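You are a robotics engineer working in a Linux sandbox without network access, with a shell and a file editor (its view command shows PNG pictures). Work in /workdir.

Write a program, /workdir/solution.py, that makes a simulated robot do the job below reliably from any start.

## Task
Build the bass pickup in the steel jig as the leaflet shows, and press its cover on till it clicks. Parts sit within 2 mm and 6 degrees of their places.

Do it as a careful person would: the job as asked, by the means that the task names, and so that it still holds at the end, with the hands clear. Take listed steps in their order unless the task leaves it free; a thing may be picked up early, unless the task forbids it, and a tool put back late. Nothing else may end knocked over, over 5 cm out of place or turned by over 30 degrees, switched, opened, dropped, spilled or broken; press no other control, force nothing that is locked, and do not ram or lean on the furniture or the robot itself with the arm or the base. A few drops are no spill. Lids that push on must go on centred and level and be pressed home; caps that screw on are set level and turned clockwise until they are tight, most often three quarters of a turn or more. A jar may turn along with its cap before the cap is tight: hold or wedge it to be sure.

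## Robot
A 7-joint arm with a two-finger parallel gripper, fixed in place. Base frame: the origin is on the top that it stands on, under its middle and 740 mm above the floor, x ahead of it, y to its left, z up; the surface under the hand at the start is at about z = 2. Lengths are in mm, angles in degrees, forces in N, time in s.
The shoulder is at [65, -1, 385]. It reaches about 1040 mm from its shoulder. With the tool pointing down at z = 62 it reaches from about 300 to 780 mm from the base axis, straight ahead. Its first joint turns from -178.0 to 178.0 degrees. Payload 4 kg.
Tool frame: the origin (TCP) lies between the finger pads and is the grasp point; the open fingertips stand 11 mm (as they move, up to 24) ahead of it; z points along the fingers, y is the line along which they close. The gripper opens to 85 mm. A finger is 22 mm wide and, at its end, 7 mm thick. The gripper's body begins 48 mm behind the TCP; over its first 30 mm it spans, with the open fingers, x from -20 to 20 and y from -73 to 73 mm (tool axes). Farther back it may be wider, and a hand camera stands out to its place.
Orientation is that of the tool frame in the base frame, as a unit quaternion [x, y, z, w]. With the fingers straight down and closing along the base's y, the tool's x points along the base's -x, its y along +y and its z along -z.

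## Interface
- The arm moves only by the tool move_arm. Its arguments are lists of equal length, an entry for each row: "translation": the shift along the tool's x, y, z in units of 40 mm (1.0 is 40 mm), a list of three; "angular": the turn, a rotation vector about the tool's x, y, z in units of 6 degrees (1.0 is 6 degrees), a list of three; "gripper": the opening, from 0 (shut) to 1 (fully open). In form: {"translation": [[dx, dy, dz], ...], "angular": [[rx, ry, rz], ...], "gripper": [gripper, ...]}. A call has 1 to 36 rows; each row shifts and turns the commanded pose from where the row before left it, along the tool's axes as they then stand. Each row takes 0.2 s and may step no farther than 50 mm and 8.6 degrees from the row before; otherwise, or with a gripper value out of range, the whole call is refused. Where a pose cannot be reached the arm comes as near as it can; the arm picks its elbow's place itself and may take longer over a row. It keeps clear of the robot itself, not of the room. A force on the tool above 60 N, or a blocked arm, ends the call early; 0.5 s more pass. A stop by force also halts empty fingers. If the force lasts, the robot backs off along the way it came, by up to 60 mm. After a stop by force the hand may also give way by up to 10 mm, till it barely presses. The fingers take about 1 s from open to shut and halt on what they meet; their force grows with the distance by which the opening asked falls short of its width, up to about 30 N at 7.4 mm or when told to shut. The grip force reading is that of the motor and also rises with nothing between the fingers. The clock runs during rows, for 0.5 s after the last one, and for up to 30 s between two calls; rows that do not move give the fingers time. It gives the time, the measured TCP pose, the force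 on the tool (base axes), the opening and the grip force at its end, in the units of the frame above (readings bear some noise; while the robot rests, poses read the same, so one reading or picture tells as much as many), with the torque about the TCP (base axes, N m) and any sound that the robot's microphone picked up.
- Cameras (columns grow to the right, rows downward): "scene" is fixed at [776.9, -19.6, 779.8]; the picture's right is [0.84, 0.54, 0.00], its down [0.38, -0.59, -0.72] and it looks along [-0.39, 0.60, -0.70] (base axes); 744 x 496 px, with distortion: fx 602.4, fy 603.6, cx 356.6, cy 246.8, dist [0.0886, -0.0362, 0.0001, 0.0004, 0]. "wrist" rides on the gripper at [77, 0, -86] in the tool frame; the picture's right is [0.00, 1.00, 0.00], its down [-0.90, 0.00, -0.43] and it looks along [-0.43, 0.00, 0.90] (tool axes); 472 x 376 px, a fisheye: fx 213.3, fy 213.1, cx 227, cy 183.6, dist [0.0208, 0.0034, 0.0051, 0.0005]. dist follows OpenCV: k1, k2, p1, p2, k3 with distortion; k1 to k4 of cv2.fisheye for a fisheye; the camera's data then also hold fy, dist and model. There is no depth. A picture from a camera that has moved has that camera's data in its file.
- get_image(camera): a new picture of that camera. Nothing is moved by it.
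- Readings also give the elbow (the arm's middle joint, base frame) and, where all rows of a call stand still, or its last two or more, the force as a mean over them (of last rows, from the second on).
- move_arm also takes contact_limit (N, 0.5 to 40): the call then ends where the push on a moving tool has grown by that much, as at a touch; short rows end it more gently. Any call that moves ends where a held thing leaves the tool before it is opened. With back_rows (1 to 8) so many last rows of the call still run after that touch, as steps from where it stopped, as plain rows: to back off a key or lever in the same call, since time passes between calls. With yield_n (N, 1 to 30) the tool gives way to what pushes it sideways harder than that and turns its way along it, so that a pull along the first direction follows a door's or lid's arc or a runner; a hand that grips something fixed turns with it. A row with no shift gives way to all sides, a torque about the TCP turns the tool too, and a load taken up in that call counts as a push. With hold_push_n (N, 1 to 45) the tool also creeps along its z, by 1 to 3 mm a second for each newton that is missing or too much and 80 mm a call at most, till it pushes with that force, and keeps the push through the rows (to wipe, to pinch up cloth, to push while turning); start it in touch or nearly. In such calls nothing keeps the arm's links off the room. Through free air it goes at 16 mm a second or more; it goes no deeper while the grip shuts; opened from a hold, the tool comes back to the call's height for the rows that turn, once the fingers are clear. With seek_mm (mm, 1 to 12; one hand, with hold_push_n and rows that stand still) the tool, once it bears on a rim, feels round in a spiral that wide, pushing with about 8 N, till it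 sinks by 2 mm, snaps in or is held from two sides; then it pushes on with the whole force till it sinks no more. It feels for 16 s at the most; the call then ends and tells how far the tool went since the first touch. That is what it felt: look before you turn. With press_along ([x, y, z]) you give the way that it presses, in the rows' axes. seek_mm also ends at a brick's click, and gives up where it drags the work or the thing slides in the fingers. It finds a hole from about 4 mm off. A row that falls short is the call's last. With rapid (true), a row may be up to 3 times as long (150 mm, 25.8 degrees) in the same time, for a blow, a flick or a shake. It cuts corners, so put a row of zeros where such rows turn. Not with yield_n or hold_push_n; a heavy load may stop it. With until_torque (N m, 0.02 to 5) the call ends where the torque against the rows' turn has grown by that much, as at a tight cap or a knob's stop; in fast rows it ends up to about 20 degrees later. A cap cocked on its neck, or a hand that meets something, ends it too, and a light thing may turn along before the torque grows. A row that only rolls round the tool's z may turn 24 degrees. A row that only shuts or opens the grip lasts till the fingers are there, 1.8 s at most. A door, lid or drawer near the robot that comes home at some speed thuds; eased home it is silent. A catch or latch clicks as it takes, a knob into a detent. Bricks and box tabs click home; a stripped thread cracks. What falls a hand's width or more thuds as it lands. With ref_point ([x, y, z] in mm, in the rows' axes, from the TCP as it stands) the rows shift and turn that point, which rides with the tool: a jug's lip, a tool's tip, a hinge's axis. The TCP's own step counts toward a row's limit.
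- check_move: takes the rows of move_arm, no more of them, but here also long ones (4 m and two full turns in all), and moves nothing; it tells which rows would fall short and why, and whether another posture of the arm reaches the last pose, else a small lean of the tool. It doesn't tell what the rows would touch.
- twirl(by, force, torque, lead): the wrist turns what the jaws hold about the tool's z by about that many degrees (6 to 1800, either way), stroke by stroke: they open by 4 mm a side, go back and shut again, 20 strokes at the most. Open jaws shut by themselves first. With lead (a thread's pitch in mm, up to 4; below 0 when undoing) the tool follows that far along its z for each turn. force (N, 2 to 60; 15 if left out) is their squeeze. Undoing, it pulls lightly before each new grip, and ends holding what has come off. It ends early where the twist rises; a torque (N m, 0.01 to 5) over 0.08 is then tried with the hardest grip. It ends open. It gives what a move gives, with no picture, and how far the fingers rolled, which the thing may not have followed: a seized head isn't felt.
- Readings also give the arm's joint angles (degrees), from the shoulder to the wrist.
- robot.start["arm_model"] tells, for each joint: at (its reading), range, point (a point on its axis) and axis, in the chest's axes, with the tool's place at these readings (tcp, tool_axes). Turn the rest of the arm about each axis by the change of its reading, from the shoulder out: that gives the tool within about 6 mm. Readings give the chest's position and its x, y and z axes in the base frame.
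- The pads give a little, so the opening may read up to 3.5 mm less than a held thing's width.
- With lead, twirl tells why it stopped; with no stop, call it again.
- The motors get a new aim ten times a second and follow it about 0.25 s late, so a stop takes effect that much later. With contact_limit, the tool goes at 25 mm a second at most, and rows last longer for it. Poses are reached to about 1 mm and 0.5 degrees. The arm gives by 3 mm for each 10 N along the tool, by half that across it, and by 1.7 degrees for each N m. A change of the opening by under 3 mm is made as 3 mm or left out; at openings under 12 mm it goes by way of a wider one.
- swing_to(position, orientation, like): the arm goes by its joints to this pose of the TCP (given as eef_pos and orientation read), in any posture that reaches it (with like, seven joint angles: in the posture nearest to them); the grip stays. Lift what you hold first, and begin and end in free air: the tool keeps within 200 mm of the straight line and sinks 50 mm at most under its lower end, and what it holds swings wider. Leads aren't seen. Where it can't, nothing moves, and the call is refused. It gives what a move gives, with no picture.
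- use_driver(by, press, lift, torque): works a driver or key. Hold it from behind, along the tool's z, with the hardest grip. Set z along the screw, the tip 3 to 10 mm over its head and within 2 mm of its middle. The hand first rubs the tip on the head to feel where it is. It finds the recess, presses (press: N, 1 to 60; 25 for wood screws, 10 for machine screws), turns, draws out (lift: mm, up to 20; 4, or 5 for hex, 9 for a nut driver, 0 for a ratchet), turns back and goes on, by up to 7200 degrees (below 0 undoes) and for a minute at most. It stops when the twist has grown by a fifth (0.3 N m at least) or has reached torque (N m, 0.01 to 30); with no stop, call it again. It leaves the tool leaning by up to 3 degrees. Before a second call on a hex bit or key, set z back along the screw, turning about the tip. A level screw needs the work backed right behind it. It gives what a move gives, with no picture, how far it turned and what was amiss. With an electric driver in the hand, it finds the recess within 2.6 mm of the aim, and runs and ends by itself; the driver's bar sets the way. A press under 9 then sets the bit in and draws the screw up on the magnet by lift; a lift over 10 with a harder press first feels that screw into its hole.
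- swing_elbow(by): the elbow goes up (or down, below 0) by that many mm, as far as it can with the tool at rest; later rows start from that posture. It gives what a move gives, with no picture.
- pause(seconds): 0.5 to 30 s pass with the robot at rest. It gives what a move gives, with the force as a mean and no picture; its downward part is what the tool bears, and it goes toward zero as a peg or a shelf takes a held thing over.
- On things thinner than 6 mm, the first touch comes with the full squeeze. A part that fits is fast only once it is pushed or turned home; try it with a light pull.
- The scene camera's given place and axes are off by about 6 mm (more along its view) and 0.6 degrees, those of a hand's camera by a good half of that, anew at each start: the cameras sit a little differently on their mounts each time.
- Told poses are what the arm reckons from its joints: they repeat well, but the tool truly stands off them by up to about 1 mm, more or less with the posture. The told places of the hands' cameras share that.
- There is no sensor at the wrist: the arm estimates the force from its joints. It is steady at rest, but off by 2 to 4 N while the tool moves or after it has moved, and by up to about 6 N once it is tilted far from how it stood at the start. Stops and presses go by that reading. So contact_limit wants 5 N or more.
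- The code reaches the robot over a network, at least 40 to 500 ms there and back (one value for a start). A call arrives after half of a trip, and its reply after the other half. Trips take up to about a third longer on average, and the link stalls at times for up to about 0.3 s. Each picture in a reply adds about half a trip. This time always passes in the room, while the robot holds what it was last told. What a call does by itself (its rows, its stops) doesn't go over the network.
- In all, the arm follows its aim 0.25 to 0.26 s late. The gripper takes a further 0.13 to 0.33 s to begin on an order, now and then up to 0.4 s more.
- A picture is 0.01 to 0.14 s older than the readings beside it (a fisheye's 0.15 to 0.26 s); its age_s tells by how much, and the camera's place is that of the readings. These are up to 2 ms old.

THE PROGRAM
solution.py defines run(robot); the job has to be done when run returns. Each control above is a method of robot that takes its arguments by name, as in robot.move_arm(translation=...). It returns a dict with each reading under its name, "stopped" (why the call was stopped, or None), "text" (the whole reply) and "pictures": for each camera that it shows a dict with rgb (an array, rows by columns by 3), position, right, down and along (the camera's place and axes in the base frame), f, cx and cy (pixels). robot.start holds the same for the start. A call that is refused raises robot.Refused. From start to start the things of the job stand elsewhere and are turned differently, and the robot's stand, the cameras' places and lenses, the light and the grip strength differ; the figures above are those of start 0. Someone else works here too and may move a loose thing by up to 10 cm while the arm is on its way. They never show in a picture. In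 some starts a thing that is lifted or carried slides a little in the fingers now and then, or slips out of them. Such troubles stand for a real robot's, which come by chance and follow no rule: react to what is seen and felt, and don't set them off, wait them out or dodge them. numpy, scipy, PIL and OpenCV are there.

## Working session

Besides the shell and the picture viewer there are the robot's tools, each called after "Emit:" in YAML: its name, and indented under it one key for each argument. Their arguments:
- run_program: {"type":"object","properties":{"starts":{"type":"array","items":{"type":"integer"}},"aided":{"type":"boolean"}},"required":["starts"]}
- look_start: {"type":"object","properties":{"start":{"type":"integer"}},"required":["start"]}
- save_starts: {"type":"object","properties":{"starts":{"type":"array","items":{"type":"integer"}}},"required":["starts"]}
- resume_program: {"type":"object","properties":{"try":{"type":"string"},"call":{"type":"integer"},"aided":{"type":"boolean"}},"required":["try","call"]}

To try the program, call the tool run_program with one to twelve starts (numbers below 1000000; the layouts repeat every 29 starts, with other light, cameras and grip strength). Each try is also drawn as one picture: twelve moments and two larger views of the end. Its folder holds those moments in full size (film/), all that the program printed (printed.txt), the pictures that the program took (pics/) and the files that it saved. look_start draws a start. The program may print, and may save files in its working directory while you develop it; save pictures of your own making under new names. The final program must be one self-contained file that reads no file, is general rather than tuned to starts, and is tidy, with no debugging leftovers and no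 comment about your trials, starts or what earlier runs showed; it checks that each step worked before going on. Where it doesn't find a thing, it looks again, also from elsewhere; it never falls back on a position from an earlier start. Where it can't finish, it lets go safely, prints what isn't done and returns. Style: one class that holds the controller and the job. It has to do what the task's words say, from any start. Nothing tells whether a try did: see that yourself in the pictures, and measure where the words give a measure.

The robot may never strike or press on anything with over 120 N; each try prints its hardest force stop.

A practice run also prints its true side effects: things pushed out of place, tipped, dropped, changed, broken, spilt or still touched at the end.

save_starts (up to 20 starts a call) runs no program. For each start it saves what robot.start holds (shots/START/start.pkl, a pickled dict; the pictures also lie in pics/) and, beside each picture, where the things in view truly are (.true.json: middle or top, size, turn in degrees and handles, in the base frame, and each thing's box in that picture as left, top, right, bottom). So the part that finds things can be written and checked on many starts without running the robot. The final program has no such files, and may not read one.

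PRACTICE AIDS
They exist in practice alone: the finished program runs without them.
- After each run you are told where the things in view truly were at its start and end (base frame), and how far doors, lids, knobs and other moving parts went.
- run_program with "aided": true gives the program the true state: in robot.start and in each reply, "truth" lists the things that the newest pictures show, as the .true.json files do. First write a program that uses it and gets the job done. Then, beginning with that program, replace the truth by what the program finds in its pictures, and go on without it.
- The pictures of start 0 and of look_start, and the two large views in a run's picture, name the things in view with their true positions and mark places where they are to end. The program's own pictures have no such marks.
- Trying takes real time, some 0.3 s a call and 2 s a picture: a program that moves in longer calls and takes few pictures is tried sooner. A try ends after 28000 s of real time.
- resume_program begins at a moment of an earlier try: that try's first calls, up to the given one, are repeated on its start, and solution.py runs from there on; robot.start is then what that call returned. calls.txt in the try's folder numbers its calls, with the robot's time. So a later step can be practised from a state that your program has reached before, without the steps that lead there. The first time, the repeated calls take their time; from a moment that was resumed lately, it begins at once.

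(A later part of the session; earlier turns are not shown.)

View /workdir/tmp/a.png

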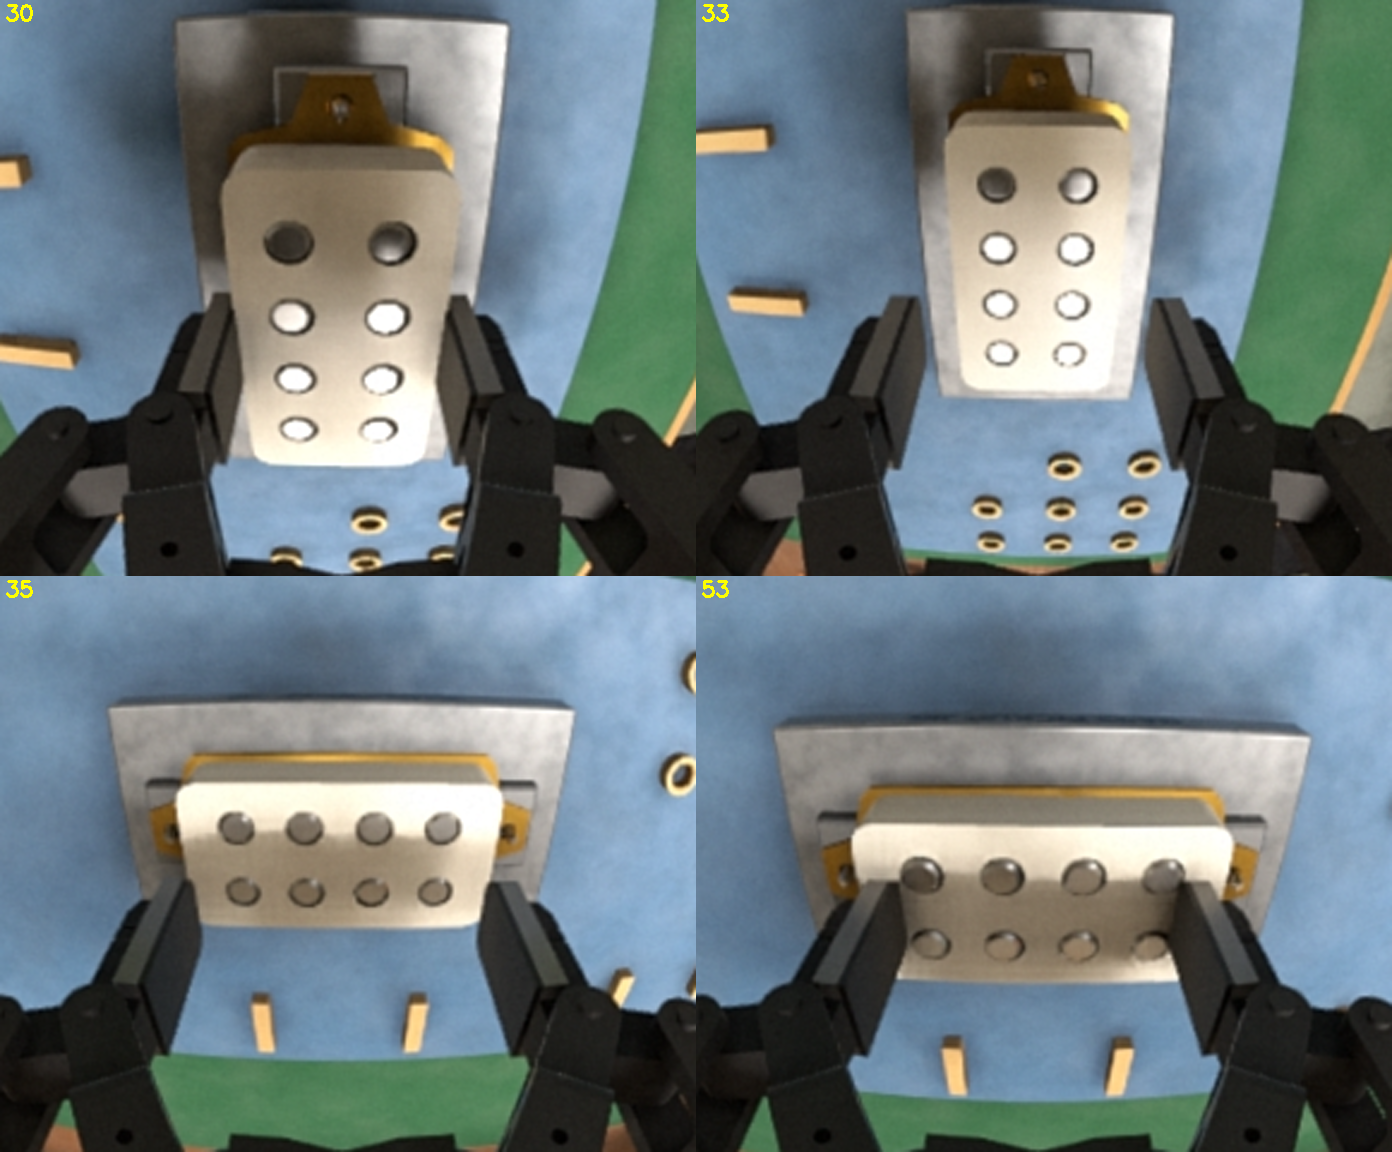

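```bash
cd /workdir && ls && wc -l src/*.py dev/*.py && cat src/a_head.py src/b_shapes.py
```

```text
build.py
dev
pics
runs
shots
solution.py
src
start0
tmp
    82 src/a_head.py
   136 src/b_shapes.py
    86 src/c_vision.py
    75 src/d_fit.py
   162 src/e_find.py
   151 src/f_plan.py
   276 src/j_job.py
   168 src/k_job.py
    18 dev/col.py
    37 dev/collect.py
    56 dev/ex.py
    14 dev/fing.py
    25 dev/fing2.py
     9 dev/fing3.py
    38 dev/handeye.py
    35 dev/hook.py
    71 dev/lib.py
    44 dev/replay.py
   112 dev/shape.py
     5 dev/sheet.py
    10 dev/t10.py
    14 dev/t2.py
    23 dev/t3.py
    24 dev/t4.py
    24 dev/t5.py
    26 dev/t6.py
     6 dev/t7.py
     8 dev/t8.py
    10 dev/t9.py
     7 dev/tboard.py
    20 dev/tfind.py
    16 dev/thold.py
    24 dev/tplan.py
    35 dev/tpole.py
    26 dev/v0.py
    18 dev/vcalls.py
    16 dev/vfind.py
     6 dev/vterr.py
    14 dev/vtruth.py
    21 dev/x_cover.py
    14 dev/x_fine.py
    18 dev/x_reach.py
  1980 total
"""Builds the bass pickup in its jig: magnet, base plate, two coils, eight pole pieces, cover.

Lengths are in mm and angles in degrees. Poses are 4x4 matrices. A part's frame lies in the middle
of its body, x along its length and z through its faces (along the axis of a pole piece).
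"""
import itertools
from types import SimpleNamespace

import cv2
import numpy as np
from scipy.spatial.transform import Rotation

UP = np.array([0.0, 0.0, 1.0])
BOARD_MIDDLE_Z = 6.0


# ---------------------------------------------------------------- poses

def frame(axes=np.eye(3), place=(0, 0, 0)):
    """A pose, or a stack of poses, from its axes and its place."""
    pose = np.tile(np.eye(4), (*np.broadcast_shapes(np.shape(axes)[:-2], np.shape(place)[:-1]), 1, 1))
    pose[..., :3, :3], pose[..., :3, 3] = axes, place
    return pose


def shift(x=0.0, y=0.0, z=0.0):
    return frame(place=(x, y, z))


def turn(axis, degrees):
    return frame(Rotation.from_rotvec(np.multiply.outer(degrees, np.eye(3)["xyz".index(axis)]), degrees=True).as_matrix())


def twist(step):
    """The pose of a small step: three shifts, then a rotation vector in degrees."""
    return frame(Rotation.from_rotvec(step[3:], degrees=True).as_matrix(), step[:3])


def untwist(pose):
    return np.r_[pose[:3, 3], Rotation.from_matrix(pose[:3, :3]).as_rotvec(degrees=True)]


def inverse(pose):
    return np.linalg.inv(pose)


def carry(pose, points):
    """Points taken through a pose, or through each of a stack of poses."""
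    return np.asarray(points, float) @ np.swapaxes(pose[..., :3, :3], -1, -2) + (
        pose[..., None, :3, 3] if pose.ndim > 2 else pose[:3, 3])


def moved(pose, offset):
    return frame(place=offset) @ pose


def unit(vectors):
    return vectors / np.maximum(np.linalg.norm(vectors, axis=-1, keepdims=True), 1e-9)


def tilt(pose):
    """The angle between a pose's z and the vertical, whichever way up it is."""
    return np.degrees(np.arccos(min(abs(pose[2, 2]), 1.0)))


def heading(vector):
    return np.degrees(np.arctan2(vector[..., 1], vector[..., 0]))


def wrap(angle):
    return (angle + 180) % 360 - 180


def hand_down(bearing):
    """The tool pointing down, with its camera on the side of that bearing."""
    return turn("z", bearing) @ turn("x", 180)


def grid(*axes):
    return np.stack(np.meshgrid(*axes, indexing="ij"), axis=-1).reshape(-1, len(axes)).astype(float)


# ---------------------------------------------------------------- the parts and the hand

def polygon(corners, spacing=2.0):
    """Points with their outward normals along a counter-clockwise polygon."""
    corners, rows = np.array(corners, float), []
    for a, b in zip(corners, np.roll(corners, -1, axis=0)):
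        length, way = np.linalg.norm(b - a), unit(b - a)
        rows += [[*(a + s * way), way[1], -way[0]]
                 for s in np.linspace(1.2, length - 1.2, max(2, int(length / spacing)))]
    return np.array(rows)


def rectangle(x0, x1, half_y, spacing=2.0):
    return polygon([(x1, -half_y), (x1, half_y), (x0, half_y), (x0, -half_y)], spacing)


def rounded(half_x, half_y, radius):
    rows = []
    for angle in np.radians(np.arange(7.5, 360, 15)):
        normal = np.array([np.cos(angle), np.sin(angle)])
        rows.append([*(np.sign(normal) * [half_x - radius, half_y - radius] + radius * normal), *normal])
    for side in (1, -1):
        rows += [[x, side * half_y, 0, side] for x in np.arange(1 - half_x + radius, half_x - radius, 2.0)]
        rows += [[side * half_x, y, side, 0] for y in np.arange(1 - half_y + radius, half_y - radius, 2.0)]
    return np.array(rows)


def bore(x, y, radius):
    rows = rounded(radius, radius, radius)[::1 if radius > 4 else 2]
    return rows * [1, 1, -1, -1] + [x, y, 0, 0]


def wall(outline, top, bottom, bevel=0.0, hole=False, weight=1.0):
    """Rows of x, y, normal x, normal y, top, bottom, mirroring bevel, whether it is a hole, weight."""
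    return np.c_[outline, np.tile([top, bottom, bevel, hole, weight], (len(outline), 1))]


def shape(size, walls, blocks=(), **facts):
    """A kind of part: its body's size, its edges, and the boxes (low corner, high corner) that fill it."""
    half = np.array(size) / 2
    return SimpleNamespace(half=half, walls=np.vstack(walls), blocks=np.array(blocks or [(-half, half)], float), **facts)


BORE_X, ROW_Y, PEG_X, PIN_X = (-28.5, -9.5, 9.5, 28.5), 10.8, 19.0, 54.0
BORES = list(itertools.product(BORE_X, (-ROW_Y, ROW_Y)))
PLATE_CORNER = [(61, 7), (50, 11), (47, 23), (44, 26)]
PLATE_SIDE = PLATE_CORNER + [(-x, y) for x, y in PLATE_CORNER[::-1]]

SHAPES = {
    "board": shape((470, 235, 8), [wall(rectangle(-234.6, 234.6, 117.1, 6), 4, -4)]),
    "jig": shape(
        (150, 80, 12),
        [wall(rectangle(-75, 75, 40), 6, -6, bevel=1.3)]
        + [wall(rectangle(*xs, 15), 12, 6, bevel=1.0, weight=0.5) for xs in ((38.6, 63.4), (-63.4, -38.6))],
        [((-75, -40, -6), (75, 40, 6)), ((38.6, -15, 6), (63.4, 15, 12)), ((-63.4, -15, 6), (-38.6, 15, 12))]
        + [((x - 2, -2, 12), (x + 2, 2, 20)) for x in (-PIN_X, PIN_X)]
        + [((x - 2, y - 2, 6), (x + 2, y + 2, 12)) for x in (-30, 30) for y in (-18.6, 18.6)]),
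    "magnet": shape((76, 32, 6), [wall(rectangle(-38, 38, 16), 3, -3)]),
    "plate": shape(
        (122, 52, 2.5),
        [wall(polygon(PLATE_SIDE + [(-x, -y) for x, y in PLATE_SIDE]), 1.25, -1.25)]
        + [wall(bore(x, y, 5.5), 1.25, -1.25, hole=True) for x, y in BORES]
        + [wall(bore(x, 0, 2.6), 1.25, -1.25, hole=True) for x in (-PIN_X, PIN_X)],
        [((-49, -26, -1.25), (49, 26, 1.25)), ((-61, -10, -1.25), (61, 10, 1.25))]
        + [((x - 1.5, y - 1.5, 1.25), (x + 1.5, y + 1.5, 10.5)) for x in (-PEG_X, PEG_X) for y in (-ROW_Y, ROW_Y)]),
    "coil": shape(
        (82.8, 20.8, 13),
        [wall(rounded(41.4, 10.4, 10.4), 6.5, -6.5)]
        + [wall(bore(x, 0, 5.5), 6.5, -6.5, hole=True) for x in BORE_X]
        + [wall(bore(x, 0, 2.2), 6.5, -6.5, hole=True) for x in (-PEG_X, PEG_X)]),
    "lying coil": shape((82.8, 20.8, 13), [wall(rounded(41.2, 10.2, 10.2), 5.3, -5.3)]),
    "pole": shape((9.5, 9.5, 20), [wall(rounded(4.75, 4.75, 4.75), 10, -10, bevel=0.6)]),
    "lying pole": shape((20, 9.5, 9.5), [wall(rectangle(-9.6, 9.6, 3.4, 1.0), 1.7, 1.7)]),
    "cover": shape(
        (89.8, 48.6, 16),
        [wall(rounded(44.9, 24.4, 6.6), 8, -8)] + [wall(bore(x, y, 5.0), 8, 6.5, hole=True) for x, y in BORES]),
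}


def contour(kind, eye, focal):
    """The edges of a part that face an eye (in the part's frame): points, tangents and weights."""
    x, y, nx, ny, top, bottom, bevel, hole, weight = SHAPES[kind].walls.T
    side = 1.0 if eye[2] >= 0 else -1.0
    if side < 0:
        top, bottom = bottom, top
    out, over = (eye[0] - x) * nx + (eye[1] - y) * ny, (eye[2] - top) * side
    distance = np.sqrt((eye[0] - x) ** 2 + (eye[1] - y) ** 2 + over ** 2)
    facing = out / np.maximum(np.hypot(out, over), 1e-6)
    span = focal * np.abs(top - bottom) * facing / distance
    clear = weight * np.where((bevel > 0) & (np.abs(facing) < 0.12), 0.25, 1.0)
    layers = [(bevel, top, clear * ((span <= 0) & (over > 0))),
              (0, (top + bottom) / 2, 0.5 * clear * ((span > 0) & (span < 1.5) & ((over > 0) | (hole == 0)))),
              (0, top - side * bevel, np.where(span < 3, 0.2, 0.5) * clear * ((span >= 1.5) & ((over > 0) | (hole == 0)))),
              (0, bottom, 0.3 * weight * ((span >= 3) & (hole == 0)))]
    points = np.vstack([np.c_[x - inset * nx, y - inset * ny, z] for inset, z, _ in layers])
    tangents = np.tile(np.c_[-ny, nx, 0 * nx], (len(layers), 1))
    weights = np.concatenate([w for _, _, w in layers])
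    if kind == "pole" and np.hypot(*eye[:2]) > 15:
        radius = SHAPES[kind].half[0]
        angles = np.arctan2(eye[1], eye[0]) + np.array([1, -1]) * np.arccos(radius / np.hypot(*eye[:2]))
        flanks = np.array([[radius * np.cos(a), radius * np.sin(a), z] for a in angles for z in range(-8, 9, 2)])
        points, tangents = np.vstack([points, flanks]), np.vstack([tangents, np.tile(UP, (len(flanks), 1))])
        weights = np.r_[weights, np.full(len(flanks), 0.6)]
    return points[weights > 0], tangents[weights > 0], weights[weights > 0]


FULL_OPENING = 85.0
MOUNT = shift(77, 0, -86) @ turn("y", -25.5) @ turn("z", 90)


def fingertip(opening):
    """How far the fingertips stand ahead of the TCP; they swing forward as they close."""
    return 24.1 - 58.5 * (1 - np.sqrt(1 - ((opening / 2 - 5.5) / 58.5) ** 2))


def finger_blocks(opening):
    tip, gap = fingertip(opening), opening / 2
    right = np.array([((-11, gap, tip - 38), (11, gap + 7.5, tip)), ((-8, gap + 2, tip - 45), (8, gap + 14, tip - 5)),
                      ((-20, gap + 1, -100), (20, 75, tip - 33))])
    left = np.sort(right * [1, -1, 1], axis=1)
    return np.vstack([right, left, [((-20, -75, -100), (20, 75, -38))]])


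def finger_contour(opening):
    """The edges of the finger pads that the wrist camera sees, in the tool's frame."""
    tip, gap = fingertip(opening), opening / 2
    rows = [[10, gap + y, tip - 1.8, 0, 1, 0] for y in np.arange(2, 6, 0.5)]
    rows += [[7.5, gap + y, tip - 7.0, 0, 1, 0] for y in np.arange(8.5, 11, 0.5)]
    if opening > 15:
        rows += [[11, gap + 6.6, tip - z, 0, 0, 1] for z in range(5, 34, 2)]
        rows += [[11, gap + 1.4, tip - z, 0, 0, 1] for z in range(8, 34, 3)]
        rows += [[-11, gap + 0.1, tip - z, 0, 0, 1] for z in range(7, 30, 2)]
        rows += [[x, gap + 0.1, tip + 0.4, 1, 0, 0] for x in range(-5, 7, 1)]
    rows = np.array(rows, float)
    rows = np.vstack([rows, rows * [1, -1, 1, 1, 1, 1]])
    return rows[:, :3], rows[:, 3:], np.ones(len(rows))
```

```bash
cd /workdir && cat src/c_vision.py src/d_fit.py
```

```text
# ---------------------------------------------------------------- pictures

def project(lens, points):
    """Pixels of points that are given in a camera's frame."""
    x, y, z = np.moveaxis(points, -1, 0)
    k = lens["dist"]
    if lens["model"] == "fisheye":
        radius = np.hypot(x, y) + 1e-9
        angle = np.arctan2(radius, z)
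        square = angle * angle
        scale = angle * (1 + square * (k[0] + square * (k[1] + square * (k[2] + square * k[3])))) / radius
    else:
        depth = np.maximum(z, 1e-3)
        square = np.minimum((x * x + y * y) / depth ** 2, 1.5)
        scale = (1 + square * (k[0] + square * (k[1] + square * k[4]))) / depth
    return np.stack([lens["cx"] + lens["f"] * scale * x, lens["cy"] + lens["fy"] * scale * y], axis=-1)


def in_picture(lens, pixels, border=5):
    height, width = lens["rgb"].shape[:2]
    inside = np.all((pixels > border) & (pixels < np.array([width, height]) - 1 - border), axis=-1)
    if lens["model"] == "fisheye":
        inside &= np.hypot(pixels[..., 0] - lens["cx"], pixels[..., 1] - lens["cy"]) < 1.1 * lens["f"]
    return inside


def sample(image, pixels, method=cv2.INTER_LINEAR):
    """The image's values at a two-dimensional array of pixels."""
    return cv2.remap(image, pixels.astype(np.float32), None, method, borderMode=cv2.BORDER_REPLICATE)


def hidden(points, eye, pose, blocks, margin):
    """Which points have one of a body's boxes, grown by the margin, between them and the eye."""
    back = inverse(pose)
    start = carry(back, eye)
    ray = carry(back, points) - start
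    ray = np.where(np.abs(ray) < 1e-9, 1e-9, ray)
    covered = np.zeros(ray.shape[:-1], bool)
    for low, high in blocks:
        a, b = (low - margin - start) / ray, (high + margin - start) / ray
        enter, leave = np.minimum(a, b).max(axis=-1), np.maximum(a, b).min(axis=-1)
        covered |= (enter < leave) & (enter < 1) & (leave > 0)
    return covered


def edge_offsets(view, points, tangents, reach):
    """Seeks an edge across each point (camera frame) of a contour, up to `reach` pixels away.

    Gives the offsets in pixels, how a shift of each point changes its offset, and the edges' strength (0 to 1).
    """
    pixels = project(view.lens, points)
    along = unit(project(view.lens, points + 0.1 * tangents) - pixels)
    across = along[:, ::-1] * [1, -1]
    normals = unit(np.cross(points, tangents))
    slope = normals * np.sum((project(view.lens, points + 0.1 * normals) - pixels) * across, axis=1)[:, None] / 0.1
    steps = np.arange(-np.ceil(reach) - 1.5, np.ceil(reach) + 1.6, 0.5)
    line = pixels[:, None] + steps[None, :, None] * across[:, None]
    profile = sum(sample(view.image, line + k * along[:, None], cv2.INTER_CUBIC) for k in (-0.8, 0, 0.8)) / 3
    change = np.linalg.norm(profile[:, 3:] - profile[:, :-3], axis=2)
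    places = steps[3:] - 0.75
    peaks = (change[:, 1:-1] >= change[:, 2:]) & (change[:, 1:-1] > change[:, :-2])
    merit = peaks * change[:, 1:-1] * np.exp(-(places[1:-1] / reach) ** 2)
    rows, best = np.arange(len(points)), merit.argmax(axis=1) + 1
    before, peak, after = (change[rows, best + k] for k in (-1, 0, 1))
    offsets = places[best] + np.clip(0.25 * (before - after) / np.minimum(before - 2 * peak + after, -1e-6), -0.5, 0.5)
    brightness = profile[rows, best + 1].mean(axis=1)
    strength = np.clip((peak - 1.5 - 0.025 * brightness) / (2 + 0.18 * brightness), 0, 1) * peaks[rows, best - 1]
    return offsets, slope, strength


def robust_step(rows, offsets, weights, scale, stiffness, drift):
    """The step that best explains the offsets, with outliers faded out and a spring against the drift so far."""
    step = np.zeros(rows.shape[1])
    for width in (3 * scale, 1.5 * scale, scale, scale):
        trust = weights / (1 + ((offsets - rows @ step) / width) ** 2) ** 1.5
        normal = rows.T @ (rows * trust[:, None]) + np.diag(stiffness)
        step = np.linalg.solve(normal, rows.T @ (trust * offsets) - stiffness * drift)
    return step


def chroma(rgb):
    """Blue against red, and green against both, as logarithms: they hardly change with shade."""
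    red, green, blue = np.moveaxis(np.log(rgb + 6.0), -1, 0)
    return np.stack([blue - red, green - (red + blue) / 2], axis=-1)


def make_view(picture, reading):
    """A wrist picture with the tool's pose and the opening at which it was taken."""
    axes = Rotation.from_matrix(np.array([picture["right"], picture["down"], picture["along"]]).T).as_matrix()
    light = 85 * (picture["rgb"].astype(np.float32) / 130) ** 1.5
    return SimpleNamespace(lens=picture, image=light, opening=reading["grip_width"], mount=MOUNT, held=[], margin=2.0,
                           tool=frame(axes @ MOUNT[:3, :3].T, reading["eef_pos"]))


def edge_terms(view, to_camera, points, tangents, weights, reach):
    """For a contour in a body's frame: how the body's steps change the edge offsets, the offsets, the weights."""
    offsets, slope, strength = edge_offsets(view, carry(to_camera, points), tangents @ to_camera[:3, :3].T, reach)
    slope = slope @ to_camera[:3, :3]
    return np.c_[slope, np.radians(np.cross(points, slope))], offsets, weights * strength


def calibrate(views):
    """Where the wrist camera truly sits on the hand, by the edges of the fingers in its pictures."""
    outlines, stiffness = [finger_contour(view.opening) for view in views], 0.3 / np.array([3, 3, 8, 0.3, 0.3, 0.3]) ** 2

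    def refine(mount, reaches):
        for reach in reaches:
            terms = [edge_terms(view, inverse(mount), *outline, reach) for view, outline in zip(views, outlines)]
            rows, offsets, weights = (np.concatenate(term) for term in zip(*terms))
            turning = rows[:, 3:] - np.radians(np.cross(mount[:3, 3], rows[:, :3]))
            rows = -np.c_[rows[:, :3] @ mount[:3, :3], turning @ mount[:3, :3]]
            step = robust_step(rows, offsets, weights, reach / 3, stiffness, untwist(inverse(MOUNT) @ mount))
            mount = mount @ twist(step)
        return np.sum(weights * np.exp(-((offsets - rows @ step) / 0.6) ** 2)), mount

    tries = [refine(MOUNT @ shift(*offset), (4, 2.5, 1.5)) for offset in grid(range(-6, 7, 3), range(-6, 7, 3), range(-12, 13, 6))]
    return refine(max(tries, key=lambda found: found[0])[1], (1.5, 1.5))[1]


def in_sight(view, points, blockers=()):
    """Which points (base frame) lie in the view with neither the hand nor a blocker (pose, boxes) before them."""
    camera = view.tool @ view.mount
    seen = in_picture(view.lens, project(view.lens, carry(inverse(camera), points)))
    seen[seen] = ~hidden(points[seen], camera[:3, 3], view.tool, finger_blocks(view.opening), view.margin)
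    for pose, blocks in blockers:
        seen[seen] = ~hidden(points[seen], camera[:3, 3], pose, blocks, 1.0)
    return seen


def body_terms(members, pose, view, reach, blockers):
    """The edge terms in one view of a rigid group of parts (kind, pose in the group), and its contour's weights."""
    to_camera = inverse(view.tool @ view.mount) @ pose
    pieces = []
    for index, (kind, seat) in enumerate(members):
        points, tangents, weights = contour(kind, inverse(to_camera @ seat)[:3, 3], view.lens["f"])
        above = [(pose @ other_seat, SHAPES[other].blocks) for other, other_seat in members[index + 1:]]
        seen = in_sight(view, carry(pose @ seat, points), [*blockers, *above])
        pieces.append((carry(seat, points[seen]), tangents[seen] @ seat[:3, :3].T, weights[seen]))
    points, tangents, weights = (np.concatenate(piece) for piece in zip(*pieces))
    return (*edge_terms(view, to_camera, points, tangents, weights, reach), weights) if len(points) > 5 else None


def fit(members, pose, views, spread, reaches=(4, 2.5, 1.5, 1.5), blockers=()):
    """Moves a group of parts till its edges lie on those in the views; `spread` tells how unsure its six freedoms are.

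    Gives the pose and the share of its visible edges that the pictures bear out.
    """
    first, score = pose, 0.0
    for reach in reaches:
        terms = [term for view in views if (term := body_terms(members, pose, view, reach, blockers))]
        if not terms:
            return first, 0.0
        rows, offsets, weights, expected = (np.concatenate(term) for term in zip(*terms))
        step = robust_step(rows, offsets, weights, reach / 3, 0.5 / np.square(spread), untwist(inverse(first) @ pose))
        pose = pose @ twist(step)
        score = np.sum(weights * np.exp(-((offsets - rows @ step) / 0.8) ** 2)) / (np.sum(expected) + 3)
    return pose, score


def alone(kind):
    return [(kind, np.eye(4))]
```

```bash
cd /workdir && cat src/e_find.py src/f_plan.py
```

```text
# ---------------------------------------------------------------- finding things

def ramp(values, low, high):
    return np.clip((values - low) / (high - low), 0, 1).astype(np.float32)


def chart(origin, half_x, half_y, cell):
    """A level raster about a pose; its arrays run along x first, then along y."""
    xs, ys = np.arange(-half_x, half_x + 1, cell), np.arange(-half_y, half_y + 1, cell)
    corner = origin @ shift(xs[0], ys[0])
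    points = carry(origin, grid(xs, ys, [0])).reshape(len(xs), len(ys), 3) * [1, 1, 0]
    return SimpleNamespace(corner=corner, cell=cell, points=points)


def best_places(area, evidence, half, count, step=6):
    """The poses of the rectangles that are fullest of the evidence and clearest of it around, with their scores."""
    gap, rim = 1.5 * area.cell, 5 * area.cell
    span = np.arange(-(reach := int((np.hypot(*half[:2]) + rim) / area.cell) + 1), reach + 1) * area.cell
    offsets = grid(span, span, [0]).reshape(len(span), len(span), 3)
    best, angles = np.full(evidence.shape, -1.0), np.zeros(evidence.shape)
    for angle in range(0, 180, step):
        beyond = (np.abs(carry(turn("z", -angle), offsets))[..., :2] - half[:2]).max(axis=-1)
        inside, around = beyond < 0, (beyond > gap) & (beyond < rim)
        score = cv2.filter2D(evidence, -1, (inside / inside.sum() - around / around.sum()).astype(np.float32))
        angles[score > best], best = angle, np.maximum(best, score)
    places = []
    for _ in range(count):
        i, j = np.unravel_index(best.argmax(), best.shape)
        places.append((area.corner @ shift(i * area.cell, j * area.cell) @ turn("z", angles[i, j]), best[i, j]))
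        best[np.linalg.norm(area.points - area.points[i, j], axis=-1) < 1.6 * half[1]] = -1
    return places


def find_board(pictures):
    """The blue board's pose from pictures of any camera, or None if they show too little of it."""
    area = chart(np.eye(4), 1000, 1000, 8)
    blue, shown = np.zeros((2, *area.points.shape[:2]), bool)
    for picture in pictures:
        camera = frame(np.array([picture["right"], picture["down"], picture["along"]]).T, picture["position"])
        pixels = project(picture, carry(inverse(camera), area.points + BOARD_MIDDLE_Z * UP))
        colour = sample(cv2.GaussianBlur(picture["rgb"].astype(np.float32), (0, 0), 1.5), pixels)
        tint, seen = chroma(colour), in_picture(picture, pixels)
        blue |= seen & (tint[..., 0] > 0.2) & (np.abs(tint[..., 1]) < 0.2) & (colour[..., 2] > 60)
        shown |= seen
    (pose, score), = best_places(area, np.where(shown, blue, 0.3).astype(np.float32), SHAPES["board"].half, 1, step=3)
    if pose[:2, 0] @ pose[:2, 3] < 0:
        pose = pose @ turn("z", 180)
    return pose @ shift(z=BOARD_MIDDLE_Z) if score > 0.4 else None


def colours(view):
    """How far each pixel is grey, dark, brass, board or mat, and wood; the board in the picture sets the white."""
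    rgb = cv2.GaussianBlur(view.lens["rgb"].astype(np.float32), (0, 0), 0.6)
    tint, light = chroma(rgb), rgb.mean(axis=2)
    board = (tint[..., 0] > 0.25) & (np.abs(tint[..., 1]) < 0.17) & (light > 50)
    if board.sum() > 500:
        tint, light = tint - np.median(tint[board], axis=0) + [0.45, 0.02], light * 125 / np.median(light[board])
    blue, green = tint[..., 0], tint[..., 1]
    warm = ramp(-blue, 0.3, 0.5)
    ground = ramp(blue / 0.45 + green / 0.55, 0.35, 0.75) * (1 - warm)
    grey = 1 - ground - warm
    brass = np.maximum(ramp(green - 0.25 * blue, 0.25, 0.45) * warm, ramp(rgb[..., 1], 225, 245) * 0.7)
    wood = ramp(-blue, 0.25, 0.35) * ramp(blue, -1.0, -0.85) * ramp(-np.abs(green + 0.05), -0.17, -0.1) * ramp(light, 50, 65)
    dark = (1 - ground) * ramp(-light, -125, -95)
    return dict(grey=grey, dark=dark, light=grey * ramp(light, 95, 135), brass=brass, ground=ground, wood=wood,
                copper=ramp(-blue, 0.55, 0.85) * ramp(-green, -0.25, -0.15),
                steel=(1 - ramp(np.hypot(blue - 0.05, green), 0.12, 0.3)) * ramp(light, 60, 120))


def overhead(views, area, height, blockers=()):
    """Each colour as the views show it on a level at that height: stacks of maps, not a number where unseen."""
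    points, stacks = area.points + np.multiply.outer(height, UP), {}
    for view in views:
        pixels = project(view.lens, carry(inverse(view.tool @ view.mount), points))
        seen = in_sight(view, points, [*view.held, *blockers])
        for name, image in view.colours.items():
            stacks.setdefault(name, []).append(np.where(seen, sample(image, pixels), np.nan))
    return {name: np.array(stack) for name, stack in stacks.items()}


def mean_map(stack):
    return (np.nansum(stack, axis=0) / (np.isfinite(stack).sum(axis=0) + 0.05)).astype(np.float32)


def ground_height(board, points):
    """The height of the board's top where it lies, and of the mat under it elsewhere."""
    half = SHAPES["board"].half
    on_board = np.all(np.abs(carry(inverse(board), points)[..., :2]) < half[:2], axis=-1)
    return board[2, 3] + np.where(on_board, half[2], -half[2])


def footprint(area, part, margin):
    """The cells that lie under a part."""
    level = turn("z", -heading(part.pose[:, 0]))
    half = np.abs(level[:3, :3] @ part.pose[:3, :3]) @ SHAPES[part.look].half
    return np.all(np.abs(carry(level, area.points - part.pose[:3, 3])[..., :2]) < half[:2] + margin, axis=-1)


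LOOKS = {
    "jig": ("grey", (75, 40), (3, 3, 3, 8, 8, 5)),
    "plate": ("brass", (55, 26), (6, 6, 6, 12, 12, 8)),
    "cover": ("light", (45, 24), (6, 6, 6, 12, 12, 8)),
    "magnet": ("dark", (38, 16), (6, 6, 6, 4, 6, 8)),
    "coil": ("dark", (41, 10.4), (6, 6, 6, 8, 12, 8)),
    "lying coil": ("copper", (40, 5.3), (4, 0.3, 4, 1, 8, 2)),
    "pole": ("steel", (4.2, 4.2), (3, 3, 0.7, 3, 3, 0.01)),
    "lying pole": ("steel", (10, 3.4), (3, 3, 0.5, 0.01, 0.5, 12)),
}


def fit_loose(look, place, board, views):
    """The best fit of a part near a place on the plan, whatever it rests on: its pose and score."""
    half, spread = SHAPES[look].half, np.array(LOOKS[look][2])
    grounds = np.unique(ground_height(board, place[:3, 3] + grid((-7, 7), (-7, 7), [0])))
    top = ground_height(board, board[:3, 3])
    if "pole" in look:
        stances = [shift(z=ground + half[2]) for ground in grounds]
    elif look == "lying coil":
        stances = [shift(z=ground + half[1]) @ turn("x", 90) for ground in grounds]
    else:
        stances = [shift(z=top + half[2] + rise) for rise in (-8, 0, 8)]
        stances += [shift(z=top + half[2] + rise) @ turn(axis, angle) for rise in (-2, 5) for axis in "xy" for angle in (-12, 12)]
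    flat = moved(place, -place[2, 3] * UP)
    rough = [fit(alone(look), flat @ stance, views, spread, (3, 2) if "pole" in look else (6, 4, 2.5)) for stance in stances]
    rough.sort(key=lambda found: -found[1])
    return max((fit(alone(look), pose, views, spread, (2, 1.5, 1.5)) for pose, _ in rough[:3]), key=lambda found: found[1])


def plain_steel(look, pose, views):
    """How evenly the views show bright steel on the upper face of a pole piece."""
    face = carry(pose, grid((-2, 0, 2), (-2, 0, 2), [10]) if look == "pole" else grid(range(-7, 8, 2), (-1, 1), [1.7]))
    shares = [sample(view.colours["steel"], project(view.lens, carry(inverse(view.tool @ view.mount), face))[None]).mean()
              for view in views if in_sight(view, face, view.held).all()]
    return np.mean(shares or [0])


def find_parts(views, board, area, wanted, jig=None):
    """The loose parts that the views show, at most so many of each kind as are wanted, and none on a known jig."""
    ground = ground_height(board, area.points)
    levels = {"pole": ground + 20, "lying coil": ground + 20, "lying pole": ground + 6.5, None: board[2, 3] + 15}
    maps = {name: {colour: mean_map(stack) for colour, stack in overhead(views, area, height).items()}
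            for name, height in levels.items()}
    taken, parts = np.zeros(ground.shape, bool), []
    if jig is not None:
        taken = footprint(area, SimpleNamespace(look="jig", pose=jig), 3)
    for kind in ("jig", "plate", "cover", "magnet", "coil", "pole"):
        count, candidates = wanted.get(kind, 0), []
        for look in [look for look in LOOKS if look.endswith(kind) and count]:
            colour, half, _ = LOOKS[look]
            level = maps.get(look, maps[None])
            evidence = np.where(taken, -0.3, 0.7 * level[colour] - 0.3 * level["ground"]).astype(np.float32)
            for place, match in best_places(area, evidence, np.array(half), 2 * count + 1):
                if match > 0.35:
                    pose, score = fit_loose(look, place, board, views)
                    match *= plain_steel(look, pose, views) ** 2 if kind == "pole" else 1
                    candidates.append(SimpleNamespace(kind=kind, look=look, pose=pose, merit=match * score))
        for part in sorted(candidates, key=lambda part: -part.merit):
            if count and part.merit > 0.1 and not taken[footprint(area, part, -2)].any():
                taken |= footprint(area, part, 3)
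                parts.append(part)
                count -= 1
    return parts
# ---------------------------------------------------------------- room and paths

def skin(blocks, spacing):
    """Points on the faces of boxes."""
    points = []
    for low, high in np.array(blocks, float):
        lattice = grid(*(np.linspace(a, b, int((b - a) / spacing) + 2) for a, b in zip(low, high)))
        points.append(lattice[np.any((lattice == low) | (lattice == high), axis=1)])
    return np.vstack(points)


SKINS = {look: skin(body.blocks, 1.5) for look, body in SHAPES.items() if look != "board"}
ROUGH_SKINS = {look: skin(body.blocks, 7.0) for look, body in SHAPES.items() if look != "board"}
HAND_BODY = np.vstack(
    [skin([((-20, -73, -78), (20, 73, -48)), ((55, -14, -112), (97, 14, -75)), ((-57, -17, -112), (-30, 17, -78))], 15)]
    + [carry(turn("z", np.arange(0, 360, 24)), [[45 if back < 200 else 62, 0, -back]])[:, 0] for back in range(92, 360, 28)])


def hand_points(*openings):
    """Points on the hand and wrist (tool frame), with the fingers at each of these openings."""
    fingers = []
    for opening in openings:
        gap, tip = opening / 2, fingertip(opening)
        fingers += [grid(np.linspace(-11, 11, 7), gap + np.array([0, 3.5, 7]), [tip]),
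                    grid((-11, 11), (gap, gap + 7), tip - np.arange(4, 37, 5)),
                    grid((-8, 0, 8), [gap + 11], [tip - 6]), grid((-8, 8), [gap + 14.5], tip - np.arange(10, 30, 6))]
        fingers += [grid((-16, 0, 16), [y], [z]) for y, z in np.linspace((gap + 18, tip - 28), (62 + gap / 4, -42), 5)]
    fingers = np.vstack(fingers)
    return np.vstack([fingers, fingers * [1, -1, 1], HAND_BODY])


def cells(area, points):
    index = np.rint(carry(inverse(area.corner), points)[..., :2] / area.cell).astype(int)
    return tuple(np.clip(index[..., axis], 0, area.points.shape[axis] - 1) for axis in (0, 1))


def clearance(area, heights, poses, points):
    """How high above a height map the lowest of the points stands, for each pose that carries them."""
    placed = carry(poses, points)
    return (placed[..., 2] - heights[cells(area, placed)]).min(axis=-1)


def hull(mask, seed):
    """The convex hull of the patch of a mask that the seed overlaps most."""
    solid = cv2.morphologyEx(mask.astype(np.uint8), cv2.MORPH_OPEN, np.ones((3, 3)))
    _, labels = cv2.connectedComponents(cv2.morphologyEx(solid, cv2.MORPH_CLOSE, np.ones((5, 5))))
    patch = labels == np.bincount(labels[seed & (labels > 0)], minlength=1).argmax()
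    outline = cv2.convexHull(cv2.findNonZero(patch.astype(np.uint8)))
    return cv2.fillConvexPoly(np.zeros(mask.shape, np.uint8), outline, 1) > 0


def suspected_heights(views, board, area, bodies):
    """How high whatever may stand that is neither bare table nor a known body: low on the mat, tall beside it."""
    ground = ground_height(board, area.points)
    maps = overhead(views, area, ground + 2, [(pose, SHAPES[look].blocks) for look, pose in bodies])
    soft, wood = (np.nan_to_num(maps[colour]).max(axis=0) > 0.7 for colour in ("ground", "wood"))
    on_board = ground > board[2, 3]
    mat, table = hull(soft, on_board), hull(soft | wood, on_board)
    inner = cv2.erode(mat.astype(np.uint8), np.ones((7, 7))) > 0
    fixtures = inner & ~soft & np.isfinite(maps["ground"]).any(axis=0)
    clutter = cv2.morphologyEx((table & ~mat & ~soft & ~wood).astype(np.uint8), cv2.MORPH_OPEN, np.ones((9, 9)))
    away = area.cell * cv2.distanceTransform((~mat).astype(np.uint8), cv2.DIST_L2, 3)
    tall = cv2.dilate(clutter, np.ones((9, 9))) * ~mat * np.clip(1.4 * (away - 60), 110, 280)
    return ground + np.maximum(8 * cv2.dilate(fixtures.astype(np.uint8), np.ones((2, 2))), tall)


def body_heights(area, bodies):
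    heights = np.full(area.points.shape[:2], -50, np.float32)
    for look, pose in bodies:
        points = carry(pose, SKINS[look])
        np.maximum.at(heights, cells(area, points), points[:, 2])
    return cv2.dilate(heights, cv2.getStructuringElement(cv2.MORPH_CROSS, (3, 3)))


def lean_and_bearing(pose):
    """Splits a tool's orientation into a lean from straight down (a rotation vector) and the camera's bearing."""
    axis = np.cross(-UP, pose[:3, 2])
    lean = unit(axis) * np.degrees(np.arctan2(np.linalg.norm(axis), -pose[2, 2]))
    return lean, heading(Rotation.from_rotvec(-lean, degrees=True).apply(pose[:3, 0]))


def line(start, end, step, angle=7.5, roll=None):
    """Tool poses in even steps to the end. Given the wrist's present roll, it never winds through its stop."""
    (lean0, bearing0), (lean1, bearing1) = lean_and_bearing(start), lean_and_bearing(end)
    swing = wrap(bearing1 - bearing0)
    if roll is not None:
        out0, out1 = heading(start[:, 3]), heading(end[:, 3])
        swing = wrap(out1 - out0) + wrap(bearing1 - out1) - roll - wrap(bearing0 - out0 - roll)
    turning = np.hypot(swing, np.linalg.norm(lean1 - lean0))
    count = int(max(np.linalg.norm(end[:3, 3] - start[:3, 3]) / step, turning / angle)) + 1
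    share = np.arange(1, count + 1)[:, None] / count
    leans = Rotation.from_rotvec(lean0 + share * (lean1 - lean0), degrees=True).as_matrix()
    return frame(leans, start[:3, 3] + share * (end[:3, 3] - start[:3, 3])) @ hand_down(bearing0 + share[:, 0] * swing)


# ---------------------------------------------------------------- grasps

GRIPS = {   # how far down its side the fingertips best take a part, and the least that will do
    "magnet": (5.0, 2.5), "plate": (6.0, 2.5), "coil": (5.5, 3.0), "lying coil": (8.0, 5.0),
    "pole": (8.0, 4.5), "lying pole": (8.5, 6.5), "cover": (10.0, 3.0),
}


def face_up(pose):
    return pose if pose[2, 2] >= 0 else pose @ turn("x", 180)


def grip_frames(part):
    """Frames of a part in which the fingers may close along y from above, each with a cost."""
    if part.look == "pole":
        return [(face_up(part.pose) @ turn("z", angle), 0) for angle in range(0, 180, 15)]
    if part.look == "lying coil":
        return [(face_up(part.pose @ turn("x", 90)), 0)]
    frames = [(face_up(part.pose), 0)]
    return frames + [(frames[0][0] @ turn("z", 90), 60)] if part.look == "coil" else frames


def grasp_choices(part, base, half):
    """Tool poses that close on a part along the base's y, the same without their roll, and their costs."""
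    depth, leans, rolls = GRIPS[part.look][0], range(-30, 51, 5), (0, -4, 4, -8, 8, -12, 12)
    alongs = [x for x in (0, -6, 6, -12, 12, -20, 20, -28, 28) if x == 0 or abs(x) < half[0] - 11]
    if part.look == "pole":
        rolls = [0]
    elif part.look == "lying pole":
        leans, rolls, alongs = [-45, -40, -35, -30, 45, 50, 55, 60], (0, -8, 8), range(-9, 10)
    side, lean, roll, along = grid((0, 180), leans, rolls, alongs).T
    contact = np.c_[-7 * np.clip(lean / 25, -1, 1), 0 * lean, np.full(len(lean), fingertip(2 * half[1]))]
    under = (11 - np.abs(contact[:, 0])) * np.abs(np.sin(np.radians(lean)))
    places = base @ frame(place=np.c_[along, 0 * along, half[2] - depth + under])
    hands = turn("z", side) @ turn("x", 180) @ turn("y", lean) @ frame(place=-contact)
    costs = 1.5 * np.abs(roll)
    if part.look != "lying pole":
        costs += np.where(lean < 0, 0.3, 0.15) * np.abs(lean) + 0.004 * lean ** 2 + 0.4 * np.abs(along)
    return places @ turn("x", roll) @ hands, places @ hands, costs


def approach(tools):
    """The steepest way up along which fingers slide off what stands between them."""
    return unit(UP - tools[..., :3, 1] * tools[..., 2:3, 1])


def bite(tools, base, half):
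    """How far down its sides both fingertips reach on a part."""
    corners = carry(inverse(base) @ tools, grid((-11, 11), (-half[1], half[1]), [fingertip(2 * half[1])]))
    return half[2] - corners[..., 2].reshape(-1, 2, 2).min(axis=1).max(axis=1)


def held_length(holds):
    """How much of a lying pole's axis lies between the pads, for each of its poses in the tool's frame."""
    axis = carry(holds, grid(np.arange(-9.25, 9.5, 0.5), [0], [0]))
    return 0.5 * np.sum((np.abs(axis[..., 0]) < 11) & (axis[..., 2] < fingertip(9.5)), axis=-1)
```

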